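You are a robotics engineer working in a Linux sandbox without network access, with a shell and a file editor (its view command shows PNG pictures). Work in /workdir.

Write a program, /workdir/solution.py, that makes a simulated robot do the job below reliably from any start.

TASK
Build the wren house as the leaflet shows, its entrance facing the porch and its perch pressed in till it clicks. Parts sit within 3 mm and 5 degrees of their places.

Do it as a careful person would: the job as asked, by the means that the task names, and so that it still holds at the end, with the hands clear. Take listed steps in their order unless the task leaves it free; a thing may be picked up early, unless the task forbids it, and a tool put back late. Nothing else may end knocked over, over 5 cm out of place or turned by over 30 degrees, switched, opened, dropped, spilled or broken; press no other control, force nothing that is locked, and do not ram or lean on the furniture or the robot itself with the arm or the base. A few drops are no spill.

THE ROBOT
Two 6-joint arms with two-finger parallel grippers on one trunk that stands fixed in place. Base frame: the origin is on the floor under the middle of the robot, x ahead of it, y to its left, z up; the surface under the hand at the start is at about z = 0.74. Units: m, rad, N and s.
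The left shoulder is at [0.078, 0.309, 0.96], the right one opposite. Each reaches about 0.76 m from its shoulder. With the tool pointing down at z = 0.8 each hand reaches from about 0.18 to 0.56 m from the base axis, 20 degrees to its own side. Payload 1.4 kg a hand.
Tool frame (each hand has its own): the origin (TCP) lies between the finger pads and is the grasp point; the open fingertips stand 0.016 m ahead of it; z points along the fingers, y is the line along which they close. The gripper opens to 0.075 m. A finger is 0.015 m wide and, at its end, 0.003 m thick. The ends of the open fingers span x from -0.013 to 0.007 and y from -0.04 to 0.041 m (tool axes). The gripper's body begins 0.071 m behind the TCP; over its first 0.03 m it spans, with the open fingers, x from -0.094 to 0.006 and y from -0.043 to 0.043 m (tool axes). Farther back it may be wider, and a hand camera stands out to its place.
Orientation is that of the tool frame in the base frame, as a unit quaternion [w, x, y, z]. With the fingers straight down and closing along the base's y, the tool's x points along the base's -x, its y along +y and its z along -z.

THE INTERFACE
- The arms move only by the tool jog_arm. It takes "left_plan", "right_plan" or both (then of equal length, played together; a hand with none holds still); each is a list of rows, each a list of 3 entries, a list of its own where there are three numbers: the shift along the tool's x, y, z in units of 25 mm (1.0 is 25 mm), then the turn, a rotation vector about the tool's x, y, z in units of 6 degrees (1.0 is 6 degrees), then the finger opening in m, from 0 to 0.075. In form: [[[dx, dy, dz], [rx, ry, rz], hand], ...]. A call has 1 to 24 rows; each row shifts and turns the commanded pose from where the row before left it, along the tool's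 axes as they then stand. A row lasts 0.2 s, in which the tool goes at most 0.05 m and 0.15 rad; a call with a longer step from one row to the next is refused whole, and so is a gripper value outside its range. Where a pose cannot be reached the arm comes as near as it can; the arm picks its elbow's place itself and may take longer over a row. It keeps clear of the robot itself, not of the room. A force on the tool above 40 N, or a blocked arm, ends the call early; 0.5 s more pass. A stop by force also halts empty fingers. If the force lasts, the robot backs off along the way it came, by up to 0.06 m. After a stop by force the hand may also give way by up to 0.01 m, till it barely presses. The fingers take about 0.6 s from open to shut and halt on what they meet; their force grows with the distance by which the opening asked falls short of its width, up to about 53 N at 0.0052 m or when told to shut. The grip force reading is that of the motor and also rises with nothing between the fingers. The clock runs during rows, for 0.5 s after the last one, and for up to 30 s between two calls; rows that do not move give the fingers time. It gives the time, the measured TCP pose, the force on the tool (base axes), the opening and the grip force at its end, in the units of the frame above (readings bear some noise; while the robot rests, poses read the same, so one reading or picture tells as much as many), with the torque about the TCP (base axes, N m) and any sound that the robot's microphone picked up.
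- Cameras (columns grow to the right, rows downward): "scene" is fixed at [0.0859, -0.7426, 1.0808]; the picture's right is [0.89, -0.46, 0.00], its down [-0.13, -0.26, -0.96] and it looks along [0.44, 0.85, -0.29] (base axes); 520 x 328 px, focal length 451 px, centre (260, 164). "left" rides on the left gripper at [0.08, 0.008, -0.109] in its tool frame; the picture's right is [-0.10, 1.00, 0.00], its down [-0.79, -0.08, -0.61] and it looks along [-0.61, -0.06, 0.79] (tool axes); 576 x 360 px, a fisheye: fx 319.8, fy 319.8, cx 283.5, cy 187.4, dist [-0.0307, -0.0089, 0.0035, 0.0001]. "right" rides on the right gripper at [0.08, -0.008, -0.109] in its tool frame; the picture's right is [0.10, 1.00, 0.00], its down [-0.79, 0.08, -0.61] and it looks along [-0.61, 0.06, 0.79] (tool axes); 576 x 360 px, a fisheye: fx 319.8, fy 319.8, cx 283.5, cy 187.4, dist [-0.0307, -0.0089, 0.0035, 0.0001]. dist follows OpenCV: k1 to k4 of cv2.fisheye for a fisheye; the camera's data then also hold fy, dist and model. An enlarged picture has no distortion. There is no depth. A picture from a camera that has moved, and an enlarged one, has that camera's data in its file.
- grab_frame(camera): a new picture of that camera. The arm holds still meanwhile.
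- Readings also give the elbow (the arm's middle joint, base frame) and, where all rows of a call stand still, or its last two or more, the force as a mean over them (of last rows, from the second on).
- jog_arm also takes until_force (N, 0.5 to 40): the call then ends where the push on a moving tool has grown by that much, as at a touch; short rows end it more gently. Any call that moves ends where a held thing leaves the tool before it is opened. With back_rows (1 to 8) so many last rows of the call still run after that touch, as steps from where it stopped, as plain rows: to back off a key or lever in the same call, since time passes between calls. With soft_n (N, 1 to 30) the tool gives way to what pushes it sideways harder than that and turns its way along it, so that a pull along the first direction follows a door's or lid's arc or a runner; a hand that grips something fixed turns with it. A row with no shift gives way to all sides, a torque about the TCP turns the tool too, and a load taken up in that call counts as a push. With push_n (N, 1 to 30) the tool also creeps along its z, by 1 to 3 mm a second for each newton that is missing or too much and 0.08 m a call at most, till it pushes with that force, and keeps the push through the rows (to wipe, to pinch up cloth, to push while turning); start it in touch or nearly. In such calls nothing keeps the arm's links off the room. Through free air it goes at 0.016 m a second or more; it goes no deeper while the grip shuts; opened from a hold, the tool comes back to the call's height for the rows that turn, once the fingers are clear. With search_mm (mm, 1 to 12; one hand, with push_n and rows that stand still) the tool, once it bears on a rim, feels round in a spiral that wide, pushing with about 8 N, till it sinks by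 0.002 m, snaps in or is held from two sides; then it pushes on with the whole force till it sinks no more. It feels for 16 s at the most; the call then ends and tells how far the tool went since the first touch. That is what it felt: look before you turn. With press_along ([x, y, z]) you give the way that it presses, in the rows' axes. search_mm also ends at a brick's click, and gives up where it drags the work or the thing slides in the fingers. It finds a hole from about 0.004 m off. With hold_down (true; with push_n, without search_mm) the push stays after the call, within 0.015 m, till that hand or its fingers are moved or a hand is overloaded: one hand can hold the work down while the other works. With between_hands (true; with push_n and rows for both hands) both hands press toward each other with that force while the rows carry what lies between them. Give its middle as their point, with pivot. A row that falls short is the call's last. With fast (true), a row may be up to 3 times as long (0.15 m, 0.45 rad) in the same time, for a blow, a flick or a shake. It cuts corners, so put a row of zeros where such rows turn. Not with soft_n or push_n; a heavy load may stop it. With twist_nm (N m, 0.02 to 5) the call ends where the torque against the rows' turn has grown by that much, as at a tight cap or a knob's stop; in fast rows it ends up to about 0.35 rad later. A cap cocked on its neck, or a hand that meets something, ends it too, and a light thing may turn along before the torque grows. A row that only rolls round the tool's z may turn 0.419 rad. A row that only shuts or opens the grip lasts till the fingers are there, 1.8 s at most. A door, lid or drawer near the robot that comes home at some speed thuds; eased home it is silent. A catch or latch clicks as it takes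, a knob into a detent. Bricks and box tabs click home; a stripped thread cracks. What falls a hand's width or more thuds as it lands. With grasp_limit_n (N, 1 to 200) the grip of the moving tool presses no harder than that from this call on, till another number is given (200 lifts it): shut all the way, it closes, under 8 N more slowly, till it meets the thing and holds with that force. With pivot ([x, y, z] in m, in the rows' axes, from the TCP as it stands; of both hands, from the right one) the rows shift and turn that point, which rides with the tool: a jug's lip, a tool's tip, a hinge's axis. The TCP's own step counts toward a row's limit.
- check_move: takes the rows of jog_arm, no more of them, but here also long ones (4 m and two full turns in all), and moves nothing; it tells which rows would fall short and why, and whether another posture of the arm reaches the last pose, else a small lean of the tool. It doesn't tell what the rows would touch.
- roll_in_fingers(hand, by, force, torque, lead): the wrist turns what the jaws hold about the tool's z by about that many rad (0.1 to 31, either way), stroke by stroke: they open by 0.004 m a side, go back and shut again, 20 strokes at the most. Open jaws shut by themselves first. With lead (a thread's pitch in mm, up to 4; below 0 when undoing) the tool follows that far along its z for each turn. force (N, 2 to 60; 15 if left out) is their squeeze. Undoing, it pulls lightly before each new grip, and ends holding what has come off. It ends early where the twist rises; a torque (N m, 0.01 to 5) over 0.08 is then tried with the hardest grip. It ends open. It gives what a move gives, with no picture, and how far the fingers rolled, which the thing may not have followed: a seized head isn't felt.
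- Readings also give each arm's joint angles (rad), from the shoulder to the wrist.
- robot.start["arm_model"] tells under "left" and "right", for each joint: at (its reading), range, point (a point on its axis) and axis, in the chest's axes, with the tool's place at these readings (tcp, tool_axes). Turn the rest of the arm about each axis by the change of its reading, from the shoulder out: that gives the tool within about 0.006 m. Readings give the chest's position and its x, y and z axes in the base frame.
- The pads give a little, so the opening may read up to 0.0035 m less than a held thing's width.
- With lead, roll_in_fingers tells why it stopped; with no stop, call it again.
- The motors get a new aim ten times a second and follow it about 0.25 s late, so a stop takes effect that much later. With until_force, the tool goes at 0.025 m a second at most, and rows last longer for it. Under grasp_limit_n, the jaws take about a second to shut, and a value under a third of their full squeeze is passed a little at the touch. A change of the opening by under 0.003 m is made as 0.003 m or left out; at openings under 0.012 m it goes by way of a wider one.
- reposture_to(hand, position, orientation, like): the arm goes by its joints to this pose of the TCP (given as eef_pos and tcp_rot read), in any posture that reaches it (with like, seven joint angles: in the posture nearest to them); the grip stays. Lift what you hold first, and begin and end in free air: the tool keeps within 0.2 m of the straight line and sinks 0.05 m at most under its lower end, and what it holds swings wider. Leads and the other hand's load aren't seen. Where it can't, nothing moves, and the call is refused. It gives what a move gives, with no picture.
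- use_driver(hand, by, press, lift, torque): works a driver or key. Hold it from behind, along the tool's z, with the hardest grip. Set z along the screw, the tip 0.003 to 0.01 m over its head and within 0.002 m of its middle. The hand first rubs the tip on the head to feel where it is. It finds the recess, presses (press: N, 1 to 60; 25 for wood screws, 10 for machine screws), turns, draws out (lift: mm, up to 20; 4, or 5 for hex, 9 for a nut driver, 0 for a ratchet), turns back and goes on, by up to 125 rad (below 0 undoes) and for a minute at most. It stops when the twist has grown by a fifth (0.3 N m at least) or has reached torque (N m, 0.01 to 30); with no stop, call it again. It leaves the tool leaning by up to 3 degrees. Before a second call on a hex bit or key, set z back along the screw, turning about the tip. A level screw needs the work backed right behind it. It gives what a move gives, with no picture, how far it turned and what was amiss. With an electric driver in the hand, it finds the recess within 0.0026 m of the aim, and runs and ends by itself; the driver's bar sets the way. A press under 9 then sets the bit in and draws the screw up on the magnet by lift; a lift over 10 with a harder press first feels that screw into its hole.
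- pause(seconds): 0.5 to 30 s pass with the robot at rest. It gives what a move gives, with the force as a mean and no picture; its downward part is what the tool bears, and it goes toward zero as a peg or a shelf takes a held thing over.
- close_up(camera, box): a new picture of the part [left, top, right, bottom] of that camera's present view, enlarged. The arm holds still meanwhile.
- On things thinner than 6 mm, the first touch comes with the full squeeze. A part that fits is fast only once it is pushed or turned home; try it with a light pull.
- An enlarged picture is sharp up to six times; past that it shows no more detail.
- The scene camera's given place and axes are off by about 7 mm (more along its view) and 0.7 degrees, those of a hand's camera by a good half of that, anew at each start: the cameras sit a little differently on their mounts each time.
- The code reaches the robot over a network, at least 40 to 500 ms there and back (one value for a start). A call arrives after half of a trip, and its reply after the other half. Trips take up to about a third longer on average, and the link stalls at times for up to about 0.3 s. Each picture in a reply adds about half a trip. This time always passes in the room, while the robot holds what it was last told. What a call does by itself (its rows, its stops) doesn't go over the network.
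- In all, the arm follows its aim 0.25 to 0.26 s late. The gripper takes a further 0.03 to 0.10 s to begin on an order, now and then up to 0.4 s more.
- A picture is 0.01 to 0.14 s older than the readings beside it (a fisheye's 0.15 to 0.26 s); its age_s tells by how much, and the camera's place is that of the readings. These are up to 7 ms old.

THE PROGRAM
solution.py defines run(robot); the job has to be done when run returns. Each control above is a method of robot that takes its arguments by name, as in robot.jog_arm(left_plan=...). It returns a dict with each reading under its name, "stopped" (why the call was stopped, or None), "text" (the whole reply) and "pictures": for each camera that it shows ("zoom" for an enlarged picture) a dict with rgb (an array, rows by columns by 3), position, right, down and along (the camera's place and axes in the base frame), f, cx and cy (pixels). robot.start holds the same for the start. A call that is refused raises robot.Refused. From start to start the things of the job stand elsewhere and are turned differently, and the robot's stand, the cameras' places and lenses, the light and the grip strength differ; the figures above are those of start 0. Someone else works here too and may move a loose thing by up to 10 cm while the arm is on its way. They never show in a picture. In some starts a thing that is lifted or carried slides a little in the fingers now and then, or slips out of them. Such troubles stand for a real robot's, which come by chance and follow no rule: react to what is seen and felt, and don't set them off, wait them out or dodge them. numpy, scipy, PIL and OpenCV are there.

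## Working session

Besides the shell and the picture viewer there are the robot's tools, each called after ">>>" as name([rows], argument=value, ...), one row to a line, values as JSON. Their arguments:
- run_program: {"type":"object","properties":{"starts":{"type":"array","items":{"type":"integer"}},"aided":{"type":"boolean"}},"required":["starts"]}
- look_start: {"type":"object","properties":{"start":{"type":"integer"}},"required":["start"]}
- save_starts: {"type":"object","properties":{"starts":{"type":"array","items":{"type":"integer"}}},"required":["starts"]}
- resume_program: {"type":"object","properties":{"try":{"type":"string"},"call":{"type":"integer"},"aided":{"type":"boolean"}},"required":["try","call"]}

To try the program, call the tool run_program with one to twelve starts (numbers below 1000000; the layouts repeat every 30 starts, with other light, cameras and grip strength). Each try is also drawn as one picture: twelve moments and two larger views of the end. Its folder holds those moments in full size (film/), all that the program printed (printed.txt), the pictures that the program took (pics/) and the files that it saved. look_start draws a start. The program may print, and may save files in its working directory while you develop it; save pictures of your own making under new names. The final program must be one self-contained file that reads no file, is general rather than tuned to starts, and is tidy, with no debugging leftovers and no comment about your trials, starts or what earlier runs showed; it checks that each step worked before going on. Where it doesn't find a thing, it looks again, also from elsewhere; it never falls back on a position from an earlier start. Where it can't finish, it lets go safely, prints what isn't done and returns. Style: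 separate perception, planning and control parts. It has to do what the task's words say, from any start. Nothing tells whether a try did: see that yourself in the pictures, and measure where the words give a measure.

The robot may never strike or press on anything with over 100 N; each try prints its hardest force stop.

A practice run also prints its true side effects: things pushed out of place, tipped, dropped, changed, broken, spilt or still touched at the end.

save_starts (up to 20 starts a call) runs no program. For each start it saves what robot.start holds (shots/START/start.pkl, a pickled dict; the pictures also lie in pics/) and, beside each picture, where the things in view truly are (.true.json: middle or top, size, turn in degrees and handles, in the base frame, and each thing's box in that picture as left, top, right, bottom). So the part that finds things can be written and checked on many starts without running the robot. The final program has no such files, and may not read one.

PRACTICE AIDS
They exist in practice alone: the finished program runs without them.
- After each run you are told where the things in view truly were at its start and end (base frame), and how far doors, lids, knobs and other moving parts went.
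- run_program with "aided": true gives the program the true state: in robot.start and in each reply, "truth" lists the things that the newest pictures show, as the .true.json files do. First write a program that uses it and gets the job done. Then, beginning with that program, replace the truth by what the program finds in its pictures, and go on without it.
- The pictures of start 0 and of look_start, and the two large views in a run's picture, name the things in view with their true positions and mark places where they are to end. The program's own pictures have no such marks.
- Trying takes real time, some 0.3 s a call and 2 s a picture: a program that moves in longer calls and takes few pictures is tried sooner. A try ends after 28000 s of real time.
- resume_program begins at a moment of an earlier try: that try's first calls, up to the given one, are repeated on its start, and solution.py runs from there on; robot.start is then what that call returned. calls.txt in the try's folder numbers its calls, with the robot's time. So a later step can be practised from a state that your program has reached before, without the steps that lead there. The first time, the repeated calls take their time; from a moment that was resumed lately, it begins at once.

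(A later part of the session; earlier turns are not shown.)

View /tmp/m.png

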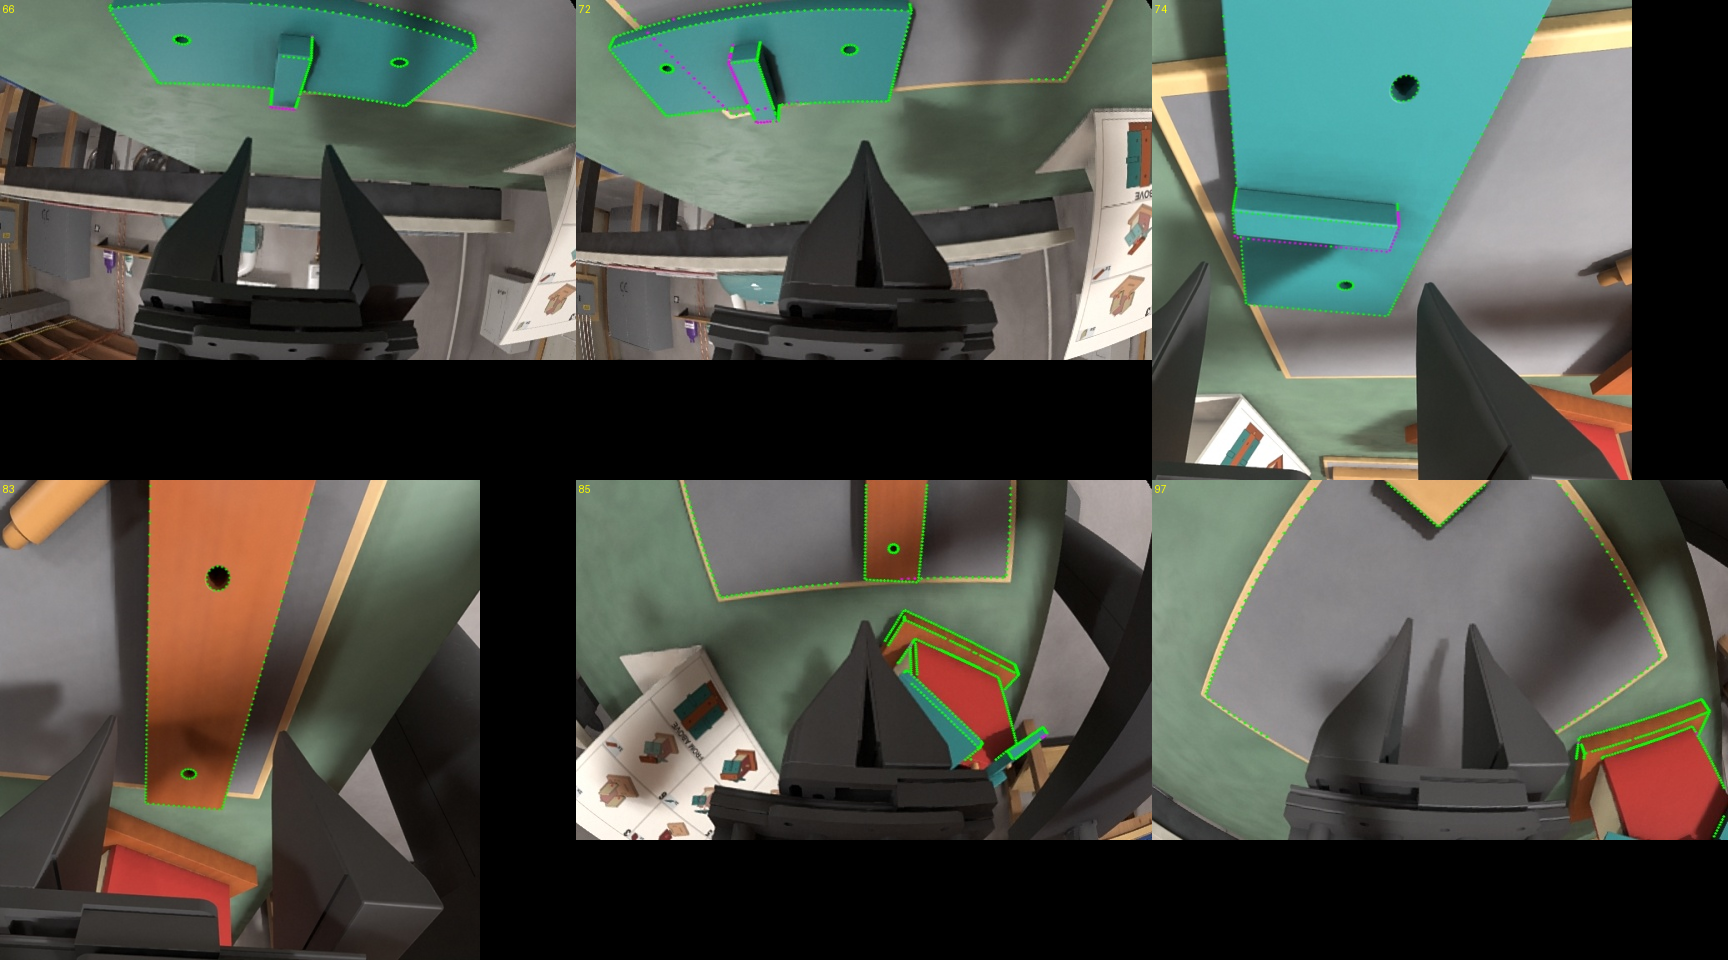

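```bash
cd /workdir; cat src/f_plan.py | sed -n 1,330p
```

```text
from d_scene import *

# ======================================================================================================================
# Planning: sites, grips and routes
# ======================================================================================================================

HOVER = 16.0
DETOUR, FAILURE = 4.0, 3.0
LIFT = shift(z=22)
PARKING = {"left": shift(245, 410, 1005) @ DOWN, "right": shift(245, -410, 1005) @ DOWN}
NEAR_SITES = np.array([SAME, shift(7, 7) @ turn("z", 3), shift(-7, 7) @ turn("z", -3), shift(y=-9)])
HAND_MARKS = np.array([(0, 0, 16), (80, 0, -110), (-90, 45, -80), (-90, -45, -80)]) * MM


class Setback(Exception):
    """A step cannot be planned, or did not work out."""


@dataclass
class Grip:
    """A hand and one of the ways in which it can take a thing; see Grips."""

    hand: str
    tool: np.ndarray
    entry: np.ndarray
    width: float
    opening: float

    @classmethod
    def listed(cls, hand, grips, index, turned=SAME):
        tool, entry = turned @ grips.tools[index], turned @ grips.entries[index]
        return cls(hand, tool, entry, grips.widths[index], grips.openings[index])

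    def leaves_room(self, other):
        """Whether another hand can take the thing over from this grip with that one."""
        mine, others = hand_centres(np.array([self.tool, other.tool]), (let_go(self.width), other.opening))
        return (cdist(mine, others) - HAND_RADII[:, None] - HAND_RADII).min() > 0.012


class Fitting:
    """A held part and its seat, given in the floor's frame. Lengths along its way count in mm from the first touch."""

    def __init__(self, scene, part, seat):
        self.scene, self.part, self.seat = scene, part, seat
        way, self.guided, leads = WAYS[part.shape]
        self.way, self.leads = np.array(way), np.array(leads) * MM

    def tool(self, out, aside=SAME):
        """The tool's pose with the part so far out, and so displaced in the floor's frame."""
        outside = drawn_out(self.part.shape, self.guided + out)
        return self.scene.site @ aside @ self.seat @ outside @ inv(self.part.local)

    def offsets(self, aside=SAME):
        """How far the leading points are from where they are to end."""
        return apply(inv(self.scene.site @ aside @ self.seat) @ self.scene.where(self.part), self.leads) - self.leads

    def miss(self, aside=SAME):
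        return np.linalg.norm(np.cross(self.offsets(aside), self.way), axis=1).max()

    def depth(self):
        return self.guided + (self.offsets() @ self.way).min() / MM

    def entered(self):
        return 2 < self.depth() < self.guided + 6 and self.miss() < 0.008

    def squared(self):
        """The tool's pose with the part turned about its leading points till it is square to its place."""
        lead, tool = self.leads.mean(0), self.tool(0)
        return pose(None, apply(self.scene.where(self.part), lead) - apply(tool @ self.part.local, lead)) @ tool

    def dithers(self):
        """Displacements across the way for one try after another."""
        u, v = (np.roll(self.way, k) @ self.seat[:3, :3].T for k in (1, 2))
        return [SAME, SAME] + [shift(*w) for w in (u + v, -u - v, u - v, v - u, 2.2 * u, -2.2 * u, 2.2 * v, -2.2 * v)]


def travel(A, B):
    """How far the hand's farthest point moves between tool poses."""
    return np.linalg.norm(apply(A, HAND_MARKS) - apply(B, HAND_MARKS), axis=-1).max(-1)


def cheapest(costs):
    """The indices of the finite costs, the cheapest first."""
    order = np.argsort(costs, axis=None)[:np.isfinite(costs).sum()]
    return zip(*np.unravel_index(order, costs.shape))


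def shortest_way(nodes, weights, free):
    """The shortest chain from nodes[0] to nodes[1] whose links are all free, or None. Links are tested as needed."""
    lengths, passed = np.linalg.norm((nodes[:, None] - nodes) * weights, axis=2) + 0.04, set()
    for _ in range(500):
        before, chain = dijkstra(lengths, indices=1, return_predecessors=True)[1], [0]
        if before[0] < 0:
            break
        while chain[-1] != 1:
            chain.append(before[chain[-1]])
        for link in zip(chain, chain[1:]):
            if link not in passed and not free(*nodes[list(link)]):
                lengths[link] = lengths[link[::-1]] = np.inf
                break
            passed.add(link)
        else:
            return nodes[chain]
    return None


def flat_poses(rows):
    """Level poses from rows of x, y and heading."""
    rows = np.atleast_2d(rows)
    T = np.tile(SAME, (len(rows), 1, 1))
    T[:, :3, :3], T[:, :2, 3] = spin(2, rows[:, 2]), rows[:, :2]
    return T


def place_poses(shape, places):
    """In the floor's frame, each way for a part to sit in these places, and its pose when it hovers before them."""
    seats = np.array([place @ like for place in places for like in LIKE_TURNS[shape]])
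    return seats, ASIDE.get(shape, SAME) @ seats @ drawn_out(shape, WAYS[shape][1] + HOVER)


def let_go(widths):
    """The opening that lets go of a thing of that width."""
    return np.minimum(widths + 14 * MM, 0.075)


class Hunt:
    """Spots on the bench, weighted by how likely it is that a missing thing is there."""

    def __init__(self, scene, thing):
        self.scene, self.thing = scene, thing
        grid = np.mgrid[max(scene.front, 0.2):0.68:0.03, -0.54:0.57:0.03].reshape(2, -1).T
        self.spots = np.array([(x, y, (scene.support((x, y, 0)) + 8) * MM) for x, y in grid])
        self.nearness = 1 / (1 + (cdist(grid, grid) / 0.05) ** 2) ** 2
        home = scene.rack if thing.shape in BOARDS else scene.tray
        haunts = [near.local[:2, 3] for near in (thing, home) if near.local is not None] or [grid.mean(0)]
        self.weights = (1 / (1 + (cdist(grid, haunts) / 0.08) ** 2) ** 2) @ [1, 0.15][:len(haunts)]

    def next_spot(self):
        best = np.argmax(self.nearness @ self.weights)
        self.weights *= 1 - 0.5 * self.nearness[best]
        return self.spots[best]

    def searched(self, view):
        """Takes weight off the spots that a view has shown, unless something of the thing's colour lies near them."""
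        near = np.linalg.norm(self.spots - view.camera[:3, 3], axis=1) < 0.42
        masked = view.covered(self.scene.lookalikes(self.thing))
        strays = coloured_spots(view, self.thing.shape.main_colour, TRAY_TOP * MM, 0.01, masked)
        bare = (cdist(self.spots[:, :2], strays) < 0.04).sum(1) < 15
        self.weights[near & bare & view.shows(self.spots, self.scene.blinds(view.hand, self.thing))] *= 0.25


class Sliding:
    """Slides of the floor over the bench. A pose is given by a row: its x, its y and its heading."""

    MARGIN = 0.01

    def __init__(self, scene):
        self.now, self.bodies = scene.site, scene.bodies(scene.house)
        self.start = np.r_[self.now[:2, 3], np.arctan2(self.now[1, 0], self.now[0, 0])]

    @staticmethod
    def poses(rows):
        return flat_poses(rows) @ shift(z=BENCH) @ RESTS[FLOOR][0]

    @staticmethod
    def steps(a, b):
        return np.linspace(a, b, 2 + int(np.linalg.norm((b - a) * [1, 1, 0.12]) / 0.008))

    def room(self, rows):
        return clearance(apply(self.poses(rows), FLOOR.skin), 0, self.bodies)

    def free(self, a, b):
        rows = self.steps(a, b)
        need = self.room(self.start) - 0.001 + 0.1 * np.linalg.norm((rows - self.start) * [1, 1, 0.1], axis=1)
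        return (self.room(rows) >= np.minimum(need, self.MARGIN)).all()

    def path(self, site, random):
        """Poses from the present one to a site, which keep the margin to all else once they have gained it."""
        end = np.r_[site[:2, 3], self.start[2] + rotvec(inv(self.now) @ site)[2]]
        rows = self.start + random.random((300, 1)) * (end - self.start)
        rows += random.normal(size=(300, 3)) * [0.03, 0.04, 0.3]
        nodes = np.vstack([self.start, end, rows[self.room(rows) > self.MARGIN + 0.002][:60]])
        way = shortest_way(nodes, [1, 1, 0.1], self.free)
        if way is None:
            raise Setback("there is no free way for the floor")
        return self.poses(np.vstack([self.start] + [self.steps(a, b)[1:] for a, b in zip(way, way[1:])]))


class Planner:
    """Plans from what the scene holds. Costs grow near the joints' ends and near the shunned tool poses, at which
    work has failed; they are infinite for what cannot be done."""

    ROUTE_ROOM = 0.016

    def __init__(self, scene):
        self.scene, self.random = scene, np.random.default_rng(0)
        self.shunned = {hand: [] for hand in HANDS}

    # ---- reach and room

    def strain(self, hand, *stages):
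        margin = np.min([self.scene.margin(hand, tools) for tools in stages], axis=0)
        return np.where(margin > 3, 4 / np.maximum(margin, 3), np.inf)

    def spheres(self, hand, tools, gaps):
        links, radii = self.scene.arms[hand].spheres(self.scene.posture(hand, tools)[0])
        return np.concatenate([links[:, 2:], hand_centres(tools, gaps)], axis=1), np.r_[radii[2:], HAND_RADII]

    def room(self, hand, tools, gaps, bodies, load=None, other=None, furniture=FURNITURE):
        """The least distance of an arm and its load from the bodies, the furniture and the other arm's spheres."""
        bodies = bodies + furniture
        centres, radii = self.spheres(hand, tools, gaps)
        least = clearance(centres, radii, bodies)
        if load is not None:
            carried = tools @ load.local
            skin = apply(carried, load.shape.skin)
            small = np.vstack([apply(T, shape.skin) for shape, T in bodies if shape not in (TRAY, LEAFLET)])
            least = np.minimum(least, clearance(skin, 0, bodies))
            least = np.minimum(least, clearance(apply(inv(carried), small), 0, [(load.shape, SAME)]))
            centres, radii = np.concatenate([centres, skin], axis=1), np.r_[radii, np.zeros(skin.shape[1])]
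        if other is not None:
            points, sizes = other
            near = ((centres.min(1) < points.max(0) + 0.12) & (centres.max(1) > points.min(0) - 0.12)).all(1)
            for row in np.flatnonzero(near):
                least[row] = min(least[row], (cdist(centres[row], points) - radii[:, None] - sizes).min())
        return least

    def other_arm(self, hand, tool=None, gap=None):
        """The spheres of the arm that is not this hand's, as it stands or with its tool at that pose."""
        other = OTHER[hand]
        tool = self.scene.tool(other) if tool is None else tool
        centres, radii = self.spheres(other, tool[None], gap or self.scene.gap[other])
        return centres[0], radii

    def rate(self, hand, tools, hovers, gaps, bodies, other=None):
        """The costs of working at these tool poses, coming from those, with the fingers so far open."""
        costs = self.strain(hand, tools, hovers)
        rows = np.isfinite(costs)
        gaps = np.broadcast_to(gaps, costs.shape)[rows]
        room = np.minimum(*(self.room(hand, T[rows], gaps, bodies, None, other, BARE_FURNITURE)
                            for T in (shift(z=1.5) @ tools, hovers)))
        spare = clearance(hand_centres(tools[rows], gaps), HAND_RADII, FURNITURE[:1], 0.006)
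        costs[rows] += np.where(room > 0, 1 - np.minimum(room / 0.006, 1), np.inf) + (1 - spare / 0.006) ** 2
        for tool in self.shunned[hand]:
            costs += FAILURE * np.maximum(1 - travel(tools, tool) / 0.06, 0)
        return costs

    # ---- ways for an arm

    def route(self, hand, goal):
        """Joint readings between which an arm can go straight, from where it is to a pose of its tool."""
        scene, load = self.scene, self.scene.load(hand)
        if scene.margin(hand, goal) < 1:
            raise Setback("the pose is out of reach")
        bodies, other = scene.bodies(load), self.other_arm(hand)
        ends = np.array([scene.q[hand], scene.angles(hand, goal)])
        end_tools = scene.tool(hand, ends)
        end_room = self.room(hand, end_tools, scene.gap[hand], bodies, load, other)

        def clear(q):
            tools = scene.tool(hand, q)
            need = (end_room - 0.0015 + 0.12 * travel(tools[:, None], end_tools)).min(1)
            return self.room(hand, tools, scene.gap[hand], bodies, load, other) >= np.minimum(need, self.ROUTE_ROOM)

        def free(a, b):
            way = travel(*(scene.tool(hand, np.linspace(a, b, 9))[k] for k in (slice(8), slice(1, 9)))).sum()
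            q = np.linspace(a, b, 3 + int(way / 0.01))
            return clear(q[::4]).all() and clear(q).all()

        if free(*ends):
            return ends
        line = scene.tool(hand, np.linspace(*ends, 5))
        for spread in (0.04, 0.08, 0.14):
            scatter = self.random.normal(size=(400, 6)) * spread * [1, 1, 1, 3, 3, 5] + [0, 0, spread, 0, 0, 0]
            tools = [shift(z=z) @ T for z in (30, 60, 100, 150) for T in line]
            tools += [pose(rot(x[3:]) @ T[:3, :3], T[:3, 3] + x[:3])
                      for x, T in zip(scatter, self.random.choice(line, 400))]
            q = scene.angles(hand, np.array(tools)[scene.margin(hand, np.array(tools)) > 3])
            way = shortest_way(np.vstack([ends, q[clear(q)][:70]]), [0.4, 0.35, 0.3, 0.2, 0.2, 0.1], free)
            if way is not None:
                return way
        raise Setback("there is no free route")

    def way_out(self, hand, tool, gap, ways=None, load=None, other=None):
        """The end of the best short straight way from a tool pose in a tight spot into the open, and the room there."""
        bodies, lengths = self.scene.bodies(load), np.arange(0, 81, 4) * MM
        if ways is None:
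            level = unit(np.cross(tool[:3, 1], (0, 1e-6, 1)))
            up = np.cross(level, tool[:3, 1])
            ways = [up, -tool[:3, 2], unit(up - tool[:3, 2]), unit(up + 2 * level), unit(up - 2 * level), (0, 0, 1)]
        options = []
        for k, way in enumerate(ways):
            tools = np.array([pose(None, np.multiply(way, length)) @ tool for length in lengths])
            room = self.room(hand, tools, gap, bodies, load, other, BARE_FURNITURE)
            good = (self.scene.margin(hand, tools) > 2) & ((room > min(room[0], 0) - 0.0013) | (load is not None))
            tightest = np.minimum.accumulate(room)
            if load is None:
                room = np.minimum(room, self.room(hand, tools, 0.0, bodies, furniture=BARE_FURNITURE))
            count = 1 + np.logical_and.accumulate(good[1:]).sum()
            options += zip((room + tightest - 0.03 * lengths - 0.0007 * k)[:count], tools, room)
        return max(options, key=lambda option: option[0])[1:]

    def ways_off(self, thing):
        """The directions in which to take a thing away: out of its socket, else up; if it fell, also at a slant."""
        T = self.scene.where(thing)
        for socket in self.scene.sockets(thing):
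            pointing, inward = (S[:3, :3] @ WAYS[thing.shape][0] for S in (T, socket))
            if np.linalg.norm((T - socket)[:3, 3]) < 0.025 and pointing @ inward > 0.9:
                return [-inward]
        return [(0, 0, 1)] + [unit((x, y, 1)) for x, y in ((1, 0), (0, 1), (0, -1), (-1, 0))] * thing.fallen

    def viewpoints(self, hand, point):
        """Tool poses at which a hand's camera has a point before it, from different sides, the handiest first."""
        scene, load = self.scene, self.scene.load(hand)
        aims = np.array([pose(None, -apply(scene.mounts[hand], distance * unit((aside, -0.28, 1))))
                         for distance in (0.28, 0.35, 0.43) for aside in (-0.35, 0, 0.35)])
        tools = np.concatenate([pose(None, point) @ turn("z", heading) @ DOWN @ turn("y", tilt) @ aims
                                for heading in range(0, 360, 20) for tilt in (-30, -15, 0, 15)])
        eyes = (tools @ scene.mounts[hand])[:, :3, 3] - point
        costs = self.strain(hand, tools) + travel(tools, scene.tool(hand)) + 3 * np.linalg.norm(eyes, axis=1)
        rows, (centres, radii) = np.isfinite(costs), self.other_arm(hand)
        room = self.room(hand, tools[rows], scene.gap[hand], scene.bodies(load), load, (centres, radii + 0.02))
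        costs[rows] += np.where(room > self.ROUTE_ROOM + 0.002, 0, np.inf)
        chosen, sides = [], unit(eyes)
        for k, in cheapest(costs):
            if (sides[chosen] @ sides[k] < np.cos(np.radians(14))).all():
                chosen.append(k)
        return tools[chosen]

    def witnesses(self, hand, part):
```

```bash
cd /workdir; cat src/f_plan.py | sed -n 330,660p
```

```text
    def witnesses(self, hand, part):
        """Poses from which a free hand's camera tells how a part stands to the house, the most telling first."""
        scene, (way, _, leads) = self.scene, WAYS[part.shape]
        leads, across = np.array(leads) * MM, np.eye(3) - np.outer(way, way)
        known = np.linalg.inv(doubt(2, 1.5)) + 0.3 * scene.promise(OTHER[hand], scene.tool(OTHER[hand]), part)

        def scatter(tool):
            covariance = np.linalg.inv(known + scene.promise(hand, tool, part))
            slopes = [across @ carry_over(pose(None, lead))[:3] for lead in leads]
            return np.sqrt(max(np.trace(J @ covariance @ J.T) for J in slopes))

        tools = self.viewpoints(hand, apply(scene.where(part), leads.mean(0)))[:30]
        return tools[np.argsort([scatter(tool) * (1 + 0.01 * k) for k, tool in enumerate(tools)])]

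    # ---- taking and placing

    def picking(self, shape, T, bodies):
        """For each hand, like turn and grip, the cost of taking a part that lies at T."""
        grips = GRIPS[shape]
        tools = T @ LIKE_TURNS[shape][:, None] @ grips.entries
        return np.array([self.rate(hand, tools, LIFT @ tools, grips.openings, bodies) for hand in HANDS]) + grips.costs

    def take_costs(self, part, *gone):
        """The costs of picking a part where it lies, once these other things are out of the way."""
        return self.picking(part.shape, self.scene.where(part), self.scene.bodies(part, *gone))

    def grips_on(self, part, costs):
        """Of the cheapest grips on a part by these costs, those to which there is a straight way in."""
        for arm, turned, index in list(cheapest(costs))[:25]:
            grip = Grip.listed(HANDS[arm], GRIPS[part.shape], index, LIKE_TURNS[part.shape][turned])
            if self.way_out(grip.hand, self.scene.where(part) @ grip.entry, grip.opening)[1] > 0.005:
                yield grip

    def placing(self, hand, part, places, tools, widths):
        """For each seat in these places and each of these grips, the cost of putting a part in."""
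        house, (seats, hovers) = self.scene.site, place_poses(part.shape, places)
        bodies = self.scene.bodies(part)
        costs = self.rate(hand, house @ seats[:, None] @ tools, house @ hovers[:, None] @ tools, let_go(widths), bodies)
        return costs + (self.backing_costs(hand, house, bodies).min() if part.shape is PERCH else 0)

    def place_costs(self, part, places):
        """For each hand and grip, the cost of putting a part into one of these places."""
        grips = GRIPS[part.shape]
        return np.array([self.placing(hand, part, places, grips.tools, grips.widths).min(0) for hand in HANDS])

    def seat(self, part, places):
        """The best seat in these places for a part as it is held, in the floor's frame, or None."""
        costs = self.placing(part.on, part, places, inv(part.local)[None], self.scene.gap[part.on])
        return place_poses(part.shape, places)[0][np.argmin(costs)] if costs.min() < 3 * FAILURE else None

    def errand(self, shape):
        """The loose part of that shape to take next (one that has fallen first), its place, and a grip; None for the
        grip if no such part can be taken."""
        places, loose = self.scene.free_places(shape), [part for part in self.scene.loose(shape) if not part.missing]
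        takes, puts = [self.take_costs(part) for part in loose], [self.place_costs(loose[0], [T]) for T in places]
        table = np.array([[min((take + put[:, None]).min(), take.min() + put.min() + DETOUR, 99) for put in puts]
                          for take in takes])
        orders = permutations(range(len(places)), len(loose))
        order = min(orders, key=lambda order: table[range(len(loose)), order].sum())
        ranks = sorted(range(len(loose)), key=lambda k: (not loose[k].fallen, table[k, order[k]]))
        for k in ranks:
            grip = self.first_grip(loose[k], takes[k], puts[order[k]])
            if grip is not None:
                return loose[k], places[order[k]], grip
        return loose[ranks[0]], places[order[ranks[0]]], None

    def first_grip(self, part, take, put):
        """Given the costs of picking and of placing a part: a grip that can put it in, else one from which it can be
        taken anew, else None."""
        handed = np.minimum(put[::-1].min(1), DETOUR)[:, None, None]
        for costs, change in ((take + put[:, None], None), (take, self.stopover), (take + handed, self.meeting)):
            for grip in self.grips_on(part, costs):
                if change is None or change(part, put, grip) is not None:
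                    return grip
        return None

    def obstacle(self, part):
        """Another loose part without which this one could be taken, and a grip on it; or None."""
        for other in self.scene.parts:
            if other is not part and other.on is None and not other.missing:
                if np.isfinite(self.take_costs(part, other)).sum() > np.isfinite(self.take_costs(part)).sum() + 2:
                    for grip in self.grips_on(other, self.take_costs(other)):
                        return other, grip
        return None

    def inset(self, points):
        """How far points lie inside of the part of the bench that is known to be there: that among the things on it."""
        things = [thing for thing in (self.scene.rack, self.scene.tray, self.scene.leaflet) if thing.local is not None]
        edges = ConvexHull(np.vstack([apply(thing.local, thing.shape.vertices)[:, :2] for thing in things])).equations
        return -(points @ edges[:, :2].T + edges[:, 2]).max(-1)

    def open_spots(self, shape, rest, margin, bodies, step, degrees):
        """Poses in which a shape would lie, as rest does, on the bench or the tray with a margin all round."""
        scene = self.scene
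        spots = flat_poses(np.mgrid[0.2:0.6:step, -0.45:0.48:step, 0:6.28:np.radians(degrees)].reshape(3, -1).T) @ rest
        spots[:, 2, 3] += [(BENCH if shape is FLOOR else scene.support(p)) * MM for p, in apply(spots, [shape.middle])]
        skin = apply(spots, shape.skin[::2])
        inside = self.inset(skin[..., :2]).min(1) > (-0.03 if shape is FLOOR else margin)
        spots, skin = spots[inside], skin[inside]
        if shape is not FLOOR:
            rim = clearance(skin, 0, [body for body in bodies if body[0] is BORDER], margin) >= margin / 2
            spots, skin, bodies = spots[rim], skin[rim], [body for body in bodies if body[0] not in (TRAY, BORDER)]
        return spots[clearance(skin, 0, bodies, margin) >= margin]

    def stopover(self, part, put, held):
        """Where a part that is held with this grip is best laid to be taken anew, given its place_costs; or None."""
        shape, grips, bodies = part.shape, GRIPS[part.shape], self.scene.bodies(part)
        rest, likes = RESTS[shape][0], LIKE_TURNS[shape]

        def depths(tools, gaps):
            """For each like turn and each grip, how far the hand would reach below the surface."""
            centres = hand_centres((rest @ likes[:, None] @ tools).reshape(-1, 4, 4), np.tile(gaps, len(likes)))
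            return (HAND_RADII - centres[..., 2]).max(1).reshape(len(likes), -1)

        def strains(arm, tools, fit):
            tools, costs = spots[:, None] @ (likes[:, None] @ tools)[fit], np.full((len(spots),) + fit.shape, np.inf)
            costs[:, fit] = self.strain(arm, tools, LIFT @ tools)
            return costs

        depth, fit = depths(held.tool[None], [let_go(held.width)]), depths(grips.tools, grips.openings) < 0.001
        if depth.min() > 0.005:
            return None
        spots = self.open_spots(shape, turn("z", self.random.uniform(0, 30)) @ rest, 0.025, bodies, 0.035, 30)
        retakes = np.stack([strains(arm, grips.tools, fit) for arm in HANDS], 1)
        onward = (3 * retakes + grips.costs + put[:, None]).min((1, 2, 3))
        onward += 2 * np.linalg.norm(spots[:, :3, 3] - self.scene.where(part)[:3, 3], axis=1)
        costs = strains(held.hand, held.tool[None], depth < 0.005) + 200 * np.maximum(depth, 0) + onward[:, None, None]
        for k, turned, _ in list(cheapest(costs))[:60]:
            T = pose(None, (0, 0, max(depth[turned, 0], 0))) @ spots[k] @ likes[turned]
            tool = (T @ held.tool)[None]
            if (np.isfinite(self.rate(held.hand, tool, LIFT @ tool, let_go(held.width), bodies)).all()
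                    and np.isfinite(self.picking(shape, spots[k], bodies) + put[:, None]).any()):
                return T
        return None

    def second_grips(self, shape, put, held):
        """(grip, cost) for the other hand beside this grip, the cheapest first. One that cannot put the part in should
        leave room for the first hand to take it back with one that can."""
        grips, likes, arm, options = GRIPS[shape], LIKE_TURNS[shape], HANDS.index(held.hand), []
        finals = [Grip.listed(held.hand, grips, index, like)
                  for index, in list(cheapest(put[arm] + grips.costs))[:16] for like in likes[:2]]
        for index, like in product(range(len(grips.costs)), likes):
            grip, cost = Grip.listed(OTHER[held.hand], grips, index, like), put[1 - arm, index]
            if held.leaves_room(grip):
                if cost > 3 * DETOUR:
                    cost = DETOUR * (3 + 3 * 0.7 ** sum(map(grip.leaves_room, finals)) + self.random.random() / 2)
                options.append((grip, cost + grips.costs[index]))
        return sorted(options, key=lambda option: option[1])

    def meeting(self, part, put, held):
        """A pose in mid-air for a part that is held with this grip, and the other hand's grip on it there: one that
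        can put it in, given its place_costs, or else one that leads to that. None if there is none."""
        shape, bodies, options = part.shape, self.scene.bodies(part), self.second_grips(part.shape, put, held)[:24]
        if not options:
            return None
        x = self.random.uniform((0.27, -0.16, 0.92, -np.pi, -1.6, -1.6), (0.45, 0.16, 1.06, np.pi, 1.6, 1.6), (4000, 6))
        poses = np.tile(SAME, (len(x), 1, 1))
        poses[:, :3, :3] = spin(1, x[:, 5]) @ spin(0, x[:, 4]) @ spin(2, x[:, 3]) @ (DOWN @ inv(held.tool))[:3, :3]
        poses[:, :3, 3] = x[:, :3] - poses[:, :3, :3] @ shape.middle

        def strain(grip):
            return self.strain(grip.hand, poses @ grip.tool, poses @ grip.tool @ shift(z=-60))

        costs = np.array([3 * strain(grip) + cost for grip, cost in options]) + 3 * strain(held)
        for k, row in list(cheapest(costs))[:80]:
            T, grip = poses[row], options[k][0]
            rooms = [self.room(a.hand, T @ a.tool @ np.array([SAME, shift(z=-60)]), a.opening, bodies,
                               other=self.other_arm(a.hand, T @ b.tool, b.opening))
                     for a, b in ((held, grip), (grip, held))]
            if np.min(rooms) > 0.01 and clearance(apply(T[None], shape.skin), 0, bodies + FURNITURE) >= 0.02:
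                return T, replace(grip, entry=grip.tool)
        return None

    def refuge(self, part):
        """An open spot on which a held part can be set down as it is, or else hanging from the hand; or None."""
        scene, bodies = self.scene, self.scene.bodies(part)
        for T, margin in product((scene.where(part), DOWN @ part.local), (0.055, 0.025, 0.008)):
            spots = self.open_spots(part.shape, set_on_level(part.shape, pose(T[:3, :3])), margin, bodies, 0.035, 30)
            tools = spots @ inv(part.local)
            for k, in cheapest(self.rate(part.on, tools, LIFT @ tools, let_go(scene.gap[part.on]), bodies)):
                return spots[k]
        return None

    def backing_costs(self, hand, house, bodies, other=None):
        tools, hovers = (house @ shift(y=back) @ BACKINGS for back in (5, 25))
        return self.rate(OTHER[hand], tools, hovers, 0.0, bodies, other) + 1 + BACKINGS[:, 1, 2]

    def backing(self, hand, tool):
        """In the floor's frame, the best pose for the other hand to back the house while this one is at tool."""
        costs = self.backing_costs(hand, self.scene.site, self.scene.bodies(), self.other_arm(OTHER[hand], tool))
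        if not np.isfinite(costs).any():
            raise Setback("the other hand cannot back the house")
        return BACKINGS[np.argmin(costs)]

    # ---- the house's site

    def steps_left(self):
        """For each shape with loose parts, and each of its free places: the tool poses, in the floor's frame, that put
        a part in and hover before that; the openings after; for each hand and part the costs of getting those grips."""
        scene, steps = self.scene, {}
        for shape in PLACES:
            grips, later = GRIPS[shape], LEAFLET_ORDER[LEAFLET_ORDER.index(shape):]
            gone = [part for part in scene.parts if part.shape not in later]
            takes = [np.zeros((2, len(grips.costs))) if part.missing else
                     self.take_costs(part, scene.house, *gone).min(1) for part in scene.loose(shape)]
            for place in scene.free_places(shape):
                tools, hovers = ((T[:, None] @ grips.tools).reshape(-1, 4, 4) for T in place_poses(shape, [place]))
                index = np.arange(len(tools)) % len(grips.tools)
                built = [body for body in finished_house(*later[later.count(shape):]) if body[1] is not place]
                keep = clearance(hand_centres(tools, let_go(grips.widths[index])), HAND_RADII, built) > 0.001
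                keep &= (hand_centres(tools, 0.0)[..., 2] - HAND_RADII).min(1) > -0.018
                keep &= grips.costs[index] < grips.RESCUE
                getting = np.minimum(np.stack(takes, 1), DETOUR * (3 if shape in BOARDS else 1) + grips.costs)
                step = tools[keep], hovers[keep], let_go(grips.widths[index[keep]]), getting[..., index[keep]]
                steps.setdefault(shape, []).append(step)
        return steps

    def site_costs(self, sites, steps, thorough):
        """For each pose of the floor, the cost of these steps; unless thorough, regardless of what is in the way."""
        scene, total = self.scene, np.zeros(len(sites))
        bodies = scene.bodies(scene.house, *scene.parts)
        for shape, places in steps.items():
            table = []
            for tools, hovers, gaps, getting in places:
                tools, hovers, row = sites[:, None] @ tools, sites[:, None] @ hovers, []
                for hand, gets in zip(HANDS, getting):
                    put = self.rate(hand, tools, hovers, gaps, bodies) if thorough else self.strain(hand, tools, hovers)
                    if shape is PERCH and thorough:
                        put += self.backing_costs(hand, sites[:, None], bodies).min(1, keepdims=True)
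                    row.append((put + gets[:, None]).min(2))
                table.append(np.min(row, axis=0))
            orders = permutations(range(len(table)))
            total += np.min([sum(costs[k] for costs, k in zip(table, order)) for order in orders], axis=0)
        return total

    def sites(self):
        """Poses for the floor from which the house can be built, even if it ends a little off them, the best first.
        None stands for staying put."""
        scene, steps = self.scene, self.steps_left()
        now, bodies = scene.site, scene.bodies(scene.house)
        sites = self.open_spots(FLOOR, RESTS[FLOOR][0], 0.018, bodies, 0.025, 15)
        sites = np.concatenate([now[None], sites[clearance(apply(sites, [(0, 0, 0.1)]), 0.12, FURNITURE[:1]) > 0]])
        moves = np.array([0] + [0.6 + apart(now, site)[0] / 400 + apart(now, site)[1] / 300 for site in sites[1:]])
        bounds, costs = self.site_costs(sites, steps, False) + moves, np.full(len(sites), np.inf)
        order = [k for k, in cheapest(bounds)]
        for first in range(0, len(order), 20):
            rows = order[first:first + 20]
            if bounds[rows[0]] > np.sort(costs)[min(2, len(costs) - 1)]:
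                break
            near = self.site_costs((sites[rows] @ NEAR_SITES[:, None]).reshape(-1, 4, 4), steps, True)
            near = near.reshape(-1, len(rows))
            costs[rows] = np.minimum(near, near[0] + 6).mean(0) + moves[rows]
        return [sites[k] if k else None for k, in cheapest(costs)]

    def can_build(self):
        """Whether the steps that are left can be done with the house where it is."""
        return np.isfinite(self.site_costs(self.scene.site[None], self.steps_left(), True)[0])

    # ---- sliding things

    def slide(self, site):
        """A grip on the floor, and the poses through which it slides the floor as far as it can toward a site."""
        sliding, grips, options = Sliding(self.scene), GRIPS[FLOOR], []
        path = sliding.path(site, self.random)
        tools, standing = path[:, None] @ grips.tools, [body for body in self.scene.bodies() if body[0] is not FLOOR]
        for hand, first in zip(HANDS, self.picking(FLOOR, sliding.now, standing)):
            costs = self.rate(hand, tools, LIFT @ tools, grips.openings, sliding.bodies)
            costs[0] = first[0]
            costs = np.maximum.accumulate(costs)
            for index in np.flatnonzero(np.isfinite(costs[1])):
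                count = np.isfinite(costs[:, index]).sum()
                options.append((-count, costs[0, index] + costs[count - 1, index], hand, index))
        if not options:
            raise Setback("no hand can slide the floor")
        count, _, hand, index = min(options)
        return Grip.listed(hand, grips, index), path[1:-count]

    def landings(self, part, way):
        """Lengths by which a part can be pushed in a level direction, each with the pose in which it would then lie."""
        scene, shape, now, bodies = self.scene, part.shape, self.scene.where(part), self.scene.bodies(part)
        up = max((now[:3, :3] @ rest[2, :3] for rest in RESTS[shape]), key=lambda up: up[2])
        level = set_on_level(shape, pose(rot(np.cross(up, (0, 0, 1))) @ now[:3, :3], now[:3, 3]))
        middle = apply(now, shape.middle)
        for length in (0.025, 0.05, 0.075, 0.1):
            push, spot = pose(None, length * way), middle + length * way
            lying = shift(z=scene.support(spot)) @ push @ level
            room = clearance(apply(shift(z=3) @ np.array([lying, push @ now]), shape.skin), 0, bodies)
            if (room.max() < -0.003 or scene.support(spot) > scene.support(middle)
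                    or self.inset(spot[:2]) < min(0.03, self.inset(middle[:2]))):
                return
            if room[0] > 0:
                yield length, lying

    def pushers(self, part, heading):
        """Tool poses with both fingertips just behind a part as seen along a heading, and the opening between them."""
        scene, now = self.scene, self.scene.where(part)
        frame = pose(None, apply(now, part.shape.middle) * [1, 1, 0]) @ turn("z", heading)
        skin = apply(inv(frame) @ now, part.shape.points) / MM
        gap = min(np.ptp(skin[:, 1]) / 2, 36)
        skin = skin[np.abs(skin[:, 1]) < gap / 2 + 6]
        rear = skin[:, 0].min()
        tip = scene.support(apply(frame, ((rear - 12) * MM, 0, 0))) + 3.5
        tilts = (-30, -10, 10, 30) if skin[skin[:, 0] < rear + 8, 2].max() > tip + 3 else ()
        return [frame @ row[0] for row in pinches(rear - 12, 0, tip, (0, 180), tilts, gap, gap)], gap * MM

    def nudge(self, part):
        """For a part that cannot be taken, a grip beside it and the shift that pushes it to where many grips can."""
        scene, bodies, options = self.scene, self.scene.bodies(part), []
        for heading in np.arange(0, 360, 20) + self.random.uniform(0, 20):
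            way, (tools, gap) = turn("z", heading)[:3, 0], self.pushers(part, heading)
            if not tools:
                continue
            tools = np.array(tools)
            costs = np.array([self.rate(hand, tools, LIFT @ tools, gap, scene.bodies()) for hand in HANDS])
            for length, lying in self.landings(part, way):
                push = pose(None, (length + 0.012) * way)
                ends = push @ tools
                costs = np.maximum(costs, [self.rate(hand, ends, LIFT @ ends, gap, bodies) for hand in HANDS])
                if np.isinf(costs).all():
                    break
                choice = np.exp(Grips.RESCUE - self.picking(part.shape, lying, bodies)).clip(0, 1).sum()
                arm, index = next(cheapest(costs))
                tool = inv(scene.where(part)) @ tools[index]
                cost = costs.min() + 15 * length - np.log(choice + 1e-3)
                options.append((cost, Grip(HANDS[arm], tool, tool, gap, gap), push))
        if not options:
            raise Setback(f"the {part.shape.name} can be neither taken nor pushed")
        return min(options, key=lambda option: option[0])[1:]
```

```bash
cd /workdir; sed -n 95,135p runs/054_start442/log.txt | cut -c1-200; echo; sed -n 385,440p runs/054_start433/log.txt | cut -c1-200
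```

```text
  87.7 #45 FETCH wall
  87.7 #45 TAKE wall grip[   2.8   -0.    83.  -178.5    0.    23.5]
       r p[ 241.6 -408.  1003. ] lag[ 3.5  2.1  2.3 -0.7 -0.2  0.4] F[0.2 1.1 0. ] gap 75.0   
       l p[392.2 406.6 896.5] lag[ 3.6  0.8 -1.1  0.3  0.5  2.2] F[1.1 0.6 1. ] gap 18.6   
       l p[391.8 410.6 896.5] lag[-0.2  0.9 -0.  -0.2  0.1  0.1] F[0.3 1.  0.9] gap 18.6   
       l p[391.8 411.4 896.1] lag[-0.7  0.   0.6 -0.1 -0.2 -0.2] F[-0.3  0.   0. ] gap 33.6   
         v019l sight rack ok 0.95/542 [-3.4 -1.  -0.2 -0.2  0.3  0.2] s5
       l p[391.7 411.3 853.7] lag[-0.7 -0.5 -0.3 -0.  -0.  -0.1] F[-1.2 -0.3  0.4] gap 33.6   
         v020l sight rack ok 0.96/479 [-0.4 -0.3 -0.4 -0.1 -0.   0. ] s1
       l p[392.  410.4 848.2] lag[ 0.1 -0.8  0.   0.3  0.2  0.4] F[-0.2 -0.9  0.1] gap 33.6   
       l p[391.8 410.4 847.8] lag[ 0.1  0.2  0.4 -0.1 -0.   0. ] F[-1.2 -0.6  0.3] gap 9.2   
 109.8 #54 WITHDRAW left
       l p[392.1 410.8 884.6] lag[-0.5 -0.3 -0.8  0.2 -0.1 -0.1] F[ 0.7  0.  -1.4] gap 9.2   
 111.7 #55 DELIVER wall
       l p[ 405.1  254.3 1002.6] lag[-0.6  0.7  1.4 -0.1 -0.1 -0.1] F[-0.3 -0.6 -1.3] gap 9.0   
   => DROP wall [398.  253.8 920.3]
       l p[ 405.4  253.8 1004. ] lag[-0.6 -0.5 -1.3  0.   0.1  0.2] F[-1.9  0.1 -1.3] gap 21.0   heard: thud
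       l p[ 405.4  253.7 1004.1] lag[-0.  -0.1 -0.1  0.   0.   0. ] F[-1.6  0.5 -0.8] gap 21.0   heard: thud, thud
       l p[ 404.6  253.7 1003.1] lag[ 0.9 -0.1  0.9  0.   0.2  0.2] F[0.9 0.2 0. ] gap 0.0   
!! the wall slipped out of the fingers
 122.8 #59 WITHDRAW left
 122.8 #59 WITHDRAW right
 122.8 #59 FIND wall
         v021l sight floor ok 0.89/522 [-0.4 -0.2 -0.1 -0.1  0.1 -0.2] s3
         v021l sight rack ok 0.95/424 [-0.1  0.7  0.3  0.1  0.  -0.1] s1
         v021l sight tray ok 0.86/218 [ 0.   0.  -0.2  0.   0.1 -0. ] s1
         v021l search wall ok 0.93/125 [-221.9  190.    39.1  -86.4   37.5 -119.1] s-1
         v022l sight wall ok 0.85/106 [ 1.5  1.   1.7 -0.1 -0.3  0.4] s13
 122.8 #61 FETCH wall
 122.8 #61 TAKE wall grip[   2.8    0.    82.7   -0.  -165.    -0. ]
       l p[472.4  70.  833.9] lag[ 0.1 -0.7 -1.3 -0.   0.2 -0. ] F[-0.1  0.4  1.7] gap 0.0   
       l p[471.2  70.  833. ] lag[ 1.3  0.6 -0.4 -0.   0.1 -0.1] F[-0.2 -0.1  1. ] gap 34.0   
!! the wall is not seen where it should be
 135.6 #64 WITHDRAW left
 135.6 #64 WITHDRAW right
 135.6 #64 FIND wall
         v024l sight floor ok 0.99/258 [-2.5 -1.  -1.7 -0.1  0.4 -0. ] s9
         v024l sight tray ok 0.96/27 [ 0.1 -0.   0.2  0.  -0.  -0. ] s0
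       l p[520.7 119.6 862.2] lag[-1.5  0.  -1.8  0.1 -0.1  0.2] F[-2.8  1.1  0. ] gap 34.0   
       l p[520.9 119.9 862.1] lag[-0.1  0.4  0.2 -0.1 -0.1 -0. ] F[-2.2  1.2  0.1] gap 75.0   
         v025l sight floor ok 0.94/109 [-1.   0.4  0.4  0.   0.1  0.1] s3

       r p[ 223.8 -108.7  778. ] lag[-0.1  0.5 -0.5 -0.  -0.3  0.1] F[ 0.7  0.8 -0.8] gap 63.9   
         v076r sight ridge beam ok 1.00/136 [-0.5 -0.8  0.5  0.1  0.1 -0.1] s4
       r p[ 224.  -113.4  774. ] lag[ 0.7 -0.6  1.   0.2  0.4 -0.3] F[-0.6 -0.2  1.3] gap 63.9   
       r p[ 222.9 -113.6  775.3] lag[ 0.4  0.4 -0.3 -0.1 -0.1 -0.2] F[ 0.6 -0.2 -1.2] gap 63.9   
       r p[ 223.2 -112.9  775.5] lag[-0.7 -0.2  0.1 -0.  -0.1  0.1] F[-0.2 -0.3 -0.2] gap 44.9   
 352.4 #234 WITHDRAW right
       r p[ 223.6 -115.3  851.4] lag[ 2.5 -0.7 -0.8 -0.2  0.2  0.5] F[-0.4  0.6 -1.7] gap 44.9   
 354.6 #235 DELIVER ridge beam
       r p[269.3 -43.2 919.9] lag[-1.1  0.7  0.2 -0.2 -0.2 -0.4] F[-1.3 -1.3 -0.8] gap 44.9   
   => DROP ridge beam [272.1 -63.1 893.1]
       r p[268.5 -43.2 919.7] lag[-0.   0.7  0.2 -0.   0.1 -0.1] F[ 0.4  0.  -0.1] gap 57.0   
       r p[268.5 -43.2 919.7] lag[ 0.  0.  0.  0. -0.  0.] F[1.1 0.7 0.3] gap 57.0   
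       r p[268.9 -42.6 920.9] lag[-1.  -0.4 -0.9 -0.1 -0.   0. ] F[-0.4 -0.8 -0.5] gap 0.0   
!! the ridge beam slipped out of the fingers
 360.9 #239 WITHDRAW left
 360.9 #239 WITHDRAW right
 360.9 #239 FIND ridge beam
         v077r sight floor ok 0.83/632 [ 1.9  0.8  0.9  0.1 -0.3  0.1] s8
         v077r sight rack FAIL 0.89/32  
         v077r search ridge beam ok 1.00/118 [  49.1  -63.1   -1.3    1.9    0.9 -152.8] s-1
         v078r sight ridge beam ok 1.00/145 [-0.3 -0.5  0.3  0.1  0.  -0. ] s3
 360.9 #241 FETCH ridge beam
 360.9 #241 NUDGE ridge beam
       r p[245.7 -92.7 811.2] lag[ 17.    1.9 -11.2   0.2  -1.5 -21.5] F[-0.4 -0.1  0.6] gap 0.0   
       r p[ 247.  -103.6  790.5] lag[-2.7 -0.2  1.3  0.  -0.3 -0.1] F[1.2 0.4 0.6] gap 0.0   
       r p[ 246.8 -103.7  790.4] lag[-0.1 -0.3  0.1  0.  -0.   0. ] F[-0.1  0.4  0.3] gap 36.0   
         v079r sight ridge beam ok 0.81/75 [ 1.3  0.3 -0.1 -0.1 -0.1  0.1] s4
       r p[ 246.5 -101.2  773.7] lag[0.4 0.5 0.3 0.2 0.1 0.3] F[-0.6 -0.1 -0.2] gap 36.0   
         v080r sight ridge beam ok 0.85/76 [ 0.5 -0.2 -0.5 -0.1 -0.   0. ] s2
       r p[ 247.8 -101.5  769. ] lag[-0.   1.6 -0.5 -0.4  0.1 -0.1] F[ 0.7 -0.1  1. ] gap 36.0   
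       r p[ 245.7 -101.9  768.1] lag[-0.2 -0.5  0.4  0.1  0.1  0.2] F[-0.5 -0.3  0.1] gap 36.0   
       r p[237.5 -65.9 768.9] lag[-0.   2.3 -0.4 -0.4 -0.3 -0.4] F[-0.6 -0.5  1.2] gap 36.0 U  
 381.3 #250 WITHDRAW right
       r p[236.8 -65.2 793. ] lag[ 0.8 -0.3  0.3  0.1 -0.  -0.1] F[ 1.1  0.  -1.1] gap 36.0   
 382.6 #251 FIND ridge beam
         v081r sight floor ok 0.85/153 [-0.4  2.4  0.4  0.1 -0.1  0.2] s15
         v081r sight tray ok 1.00/44 [ 0.3 -0.2 -0.1 -0.1 -0.  -0.2] s2
         v081r search ridge beam ok 1.00/90 [ -9.5 -11.1  -0.1  -0.1  -0.    0.3] s-1
         v082r sight ridge beam ok 1.00/102 [ 0.1 -0.1 -0.2 -0.   0.  -0. ] s1
 382.6 #253 FETCH ridge beam
 382.6 #253 NUDGE ridge beam
!! the ridge beam can be neither taken nor pushed
 382.6 #253 WITHDRAW left
 382.6 #253 WITHDRAW right
       r p[237.8 -66.1 797.3] lag[ 0.3  1.1 -0.  -0.   0.   0. ] F[ 0.5  0.3 -1. ] gap 36.0   
 389.4 #254 FIND ridge beam
       r p[241.2 -11.6 901.4] lag[0.5 1.5 1.1 0.1 0.3 0.3] F[ 0.3 -0.2 -0.4] gap 36.0   
       r p[242.  -11.3 902. ] lag[-0.3  0.7 -0.7  0.2 -0.2  0. ] F[-0.9 -0.9 -0.2] gap 75.0   
         v083r sight floor ok 0.90/451 [ 0.7  0.1  1.   0.1 -0.3  0.1] s16
         v083r sight tray ok 0.97/194 [ 0.4 -0.5  0.3 -0.1 -0.1 -0.1] s2
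         v083r search ridge beam ok 1.00/147 [ -0.6   0.    0.1   0.    0.  180. ] s-1
         v084r sight ridge beam ok 0.99/149 [-0.3  0.2 -0.  -0.  -0.   0. ] s3
 393.7 #258 FETCH ridge beam
 393.7 #258 NUDGE ridge beam
!! the ridge beam can be neither taken nor pushed
 393.7 #258 WITHDRAW left
```

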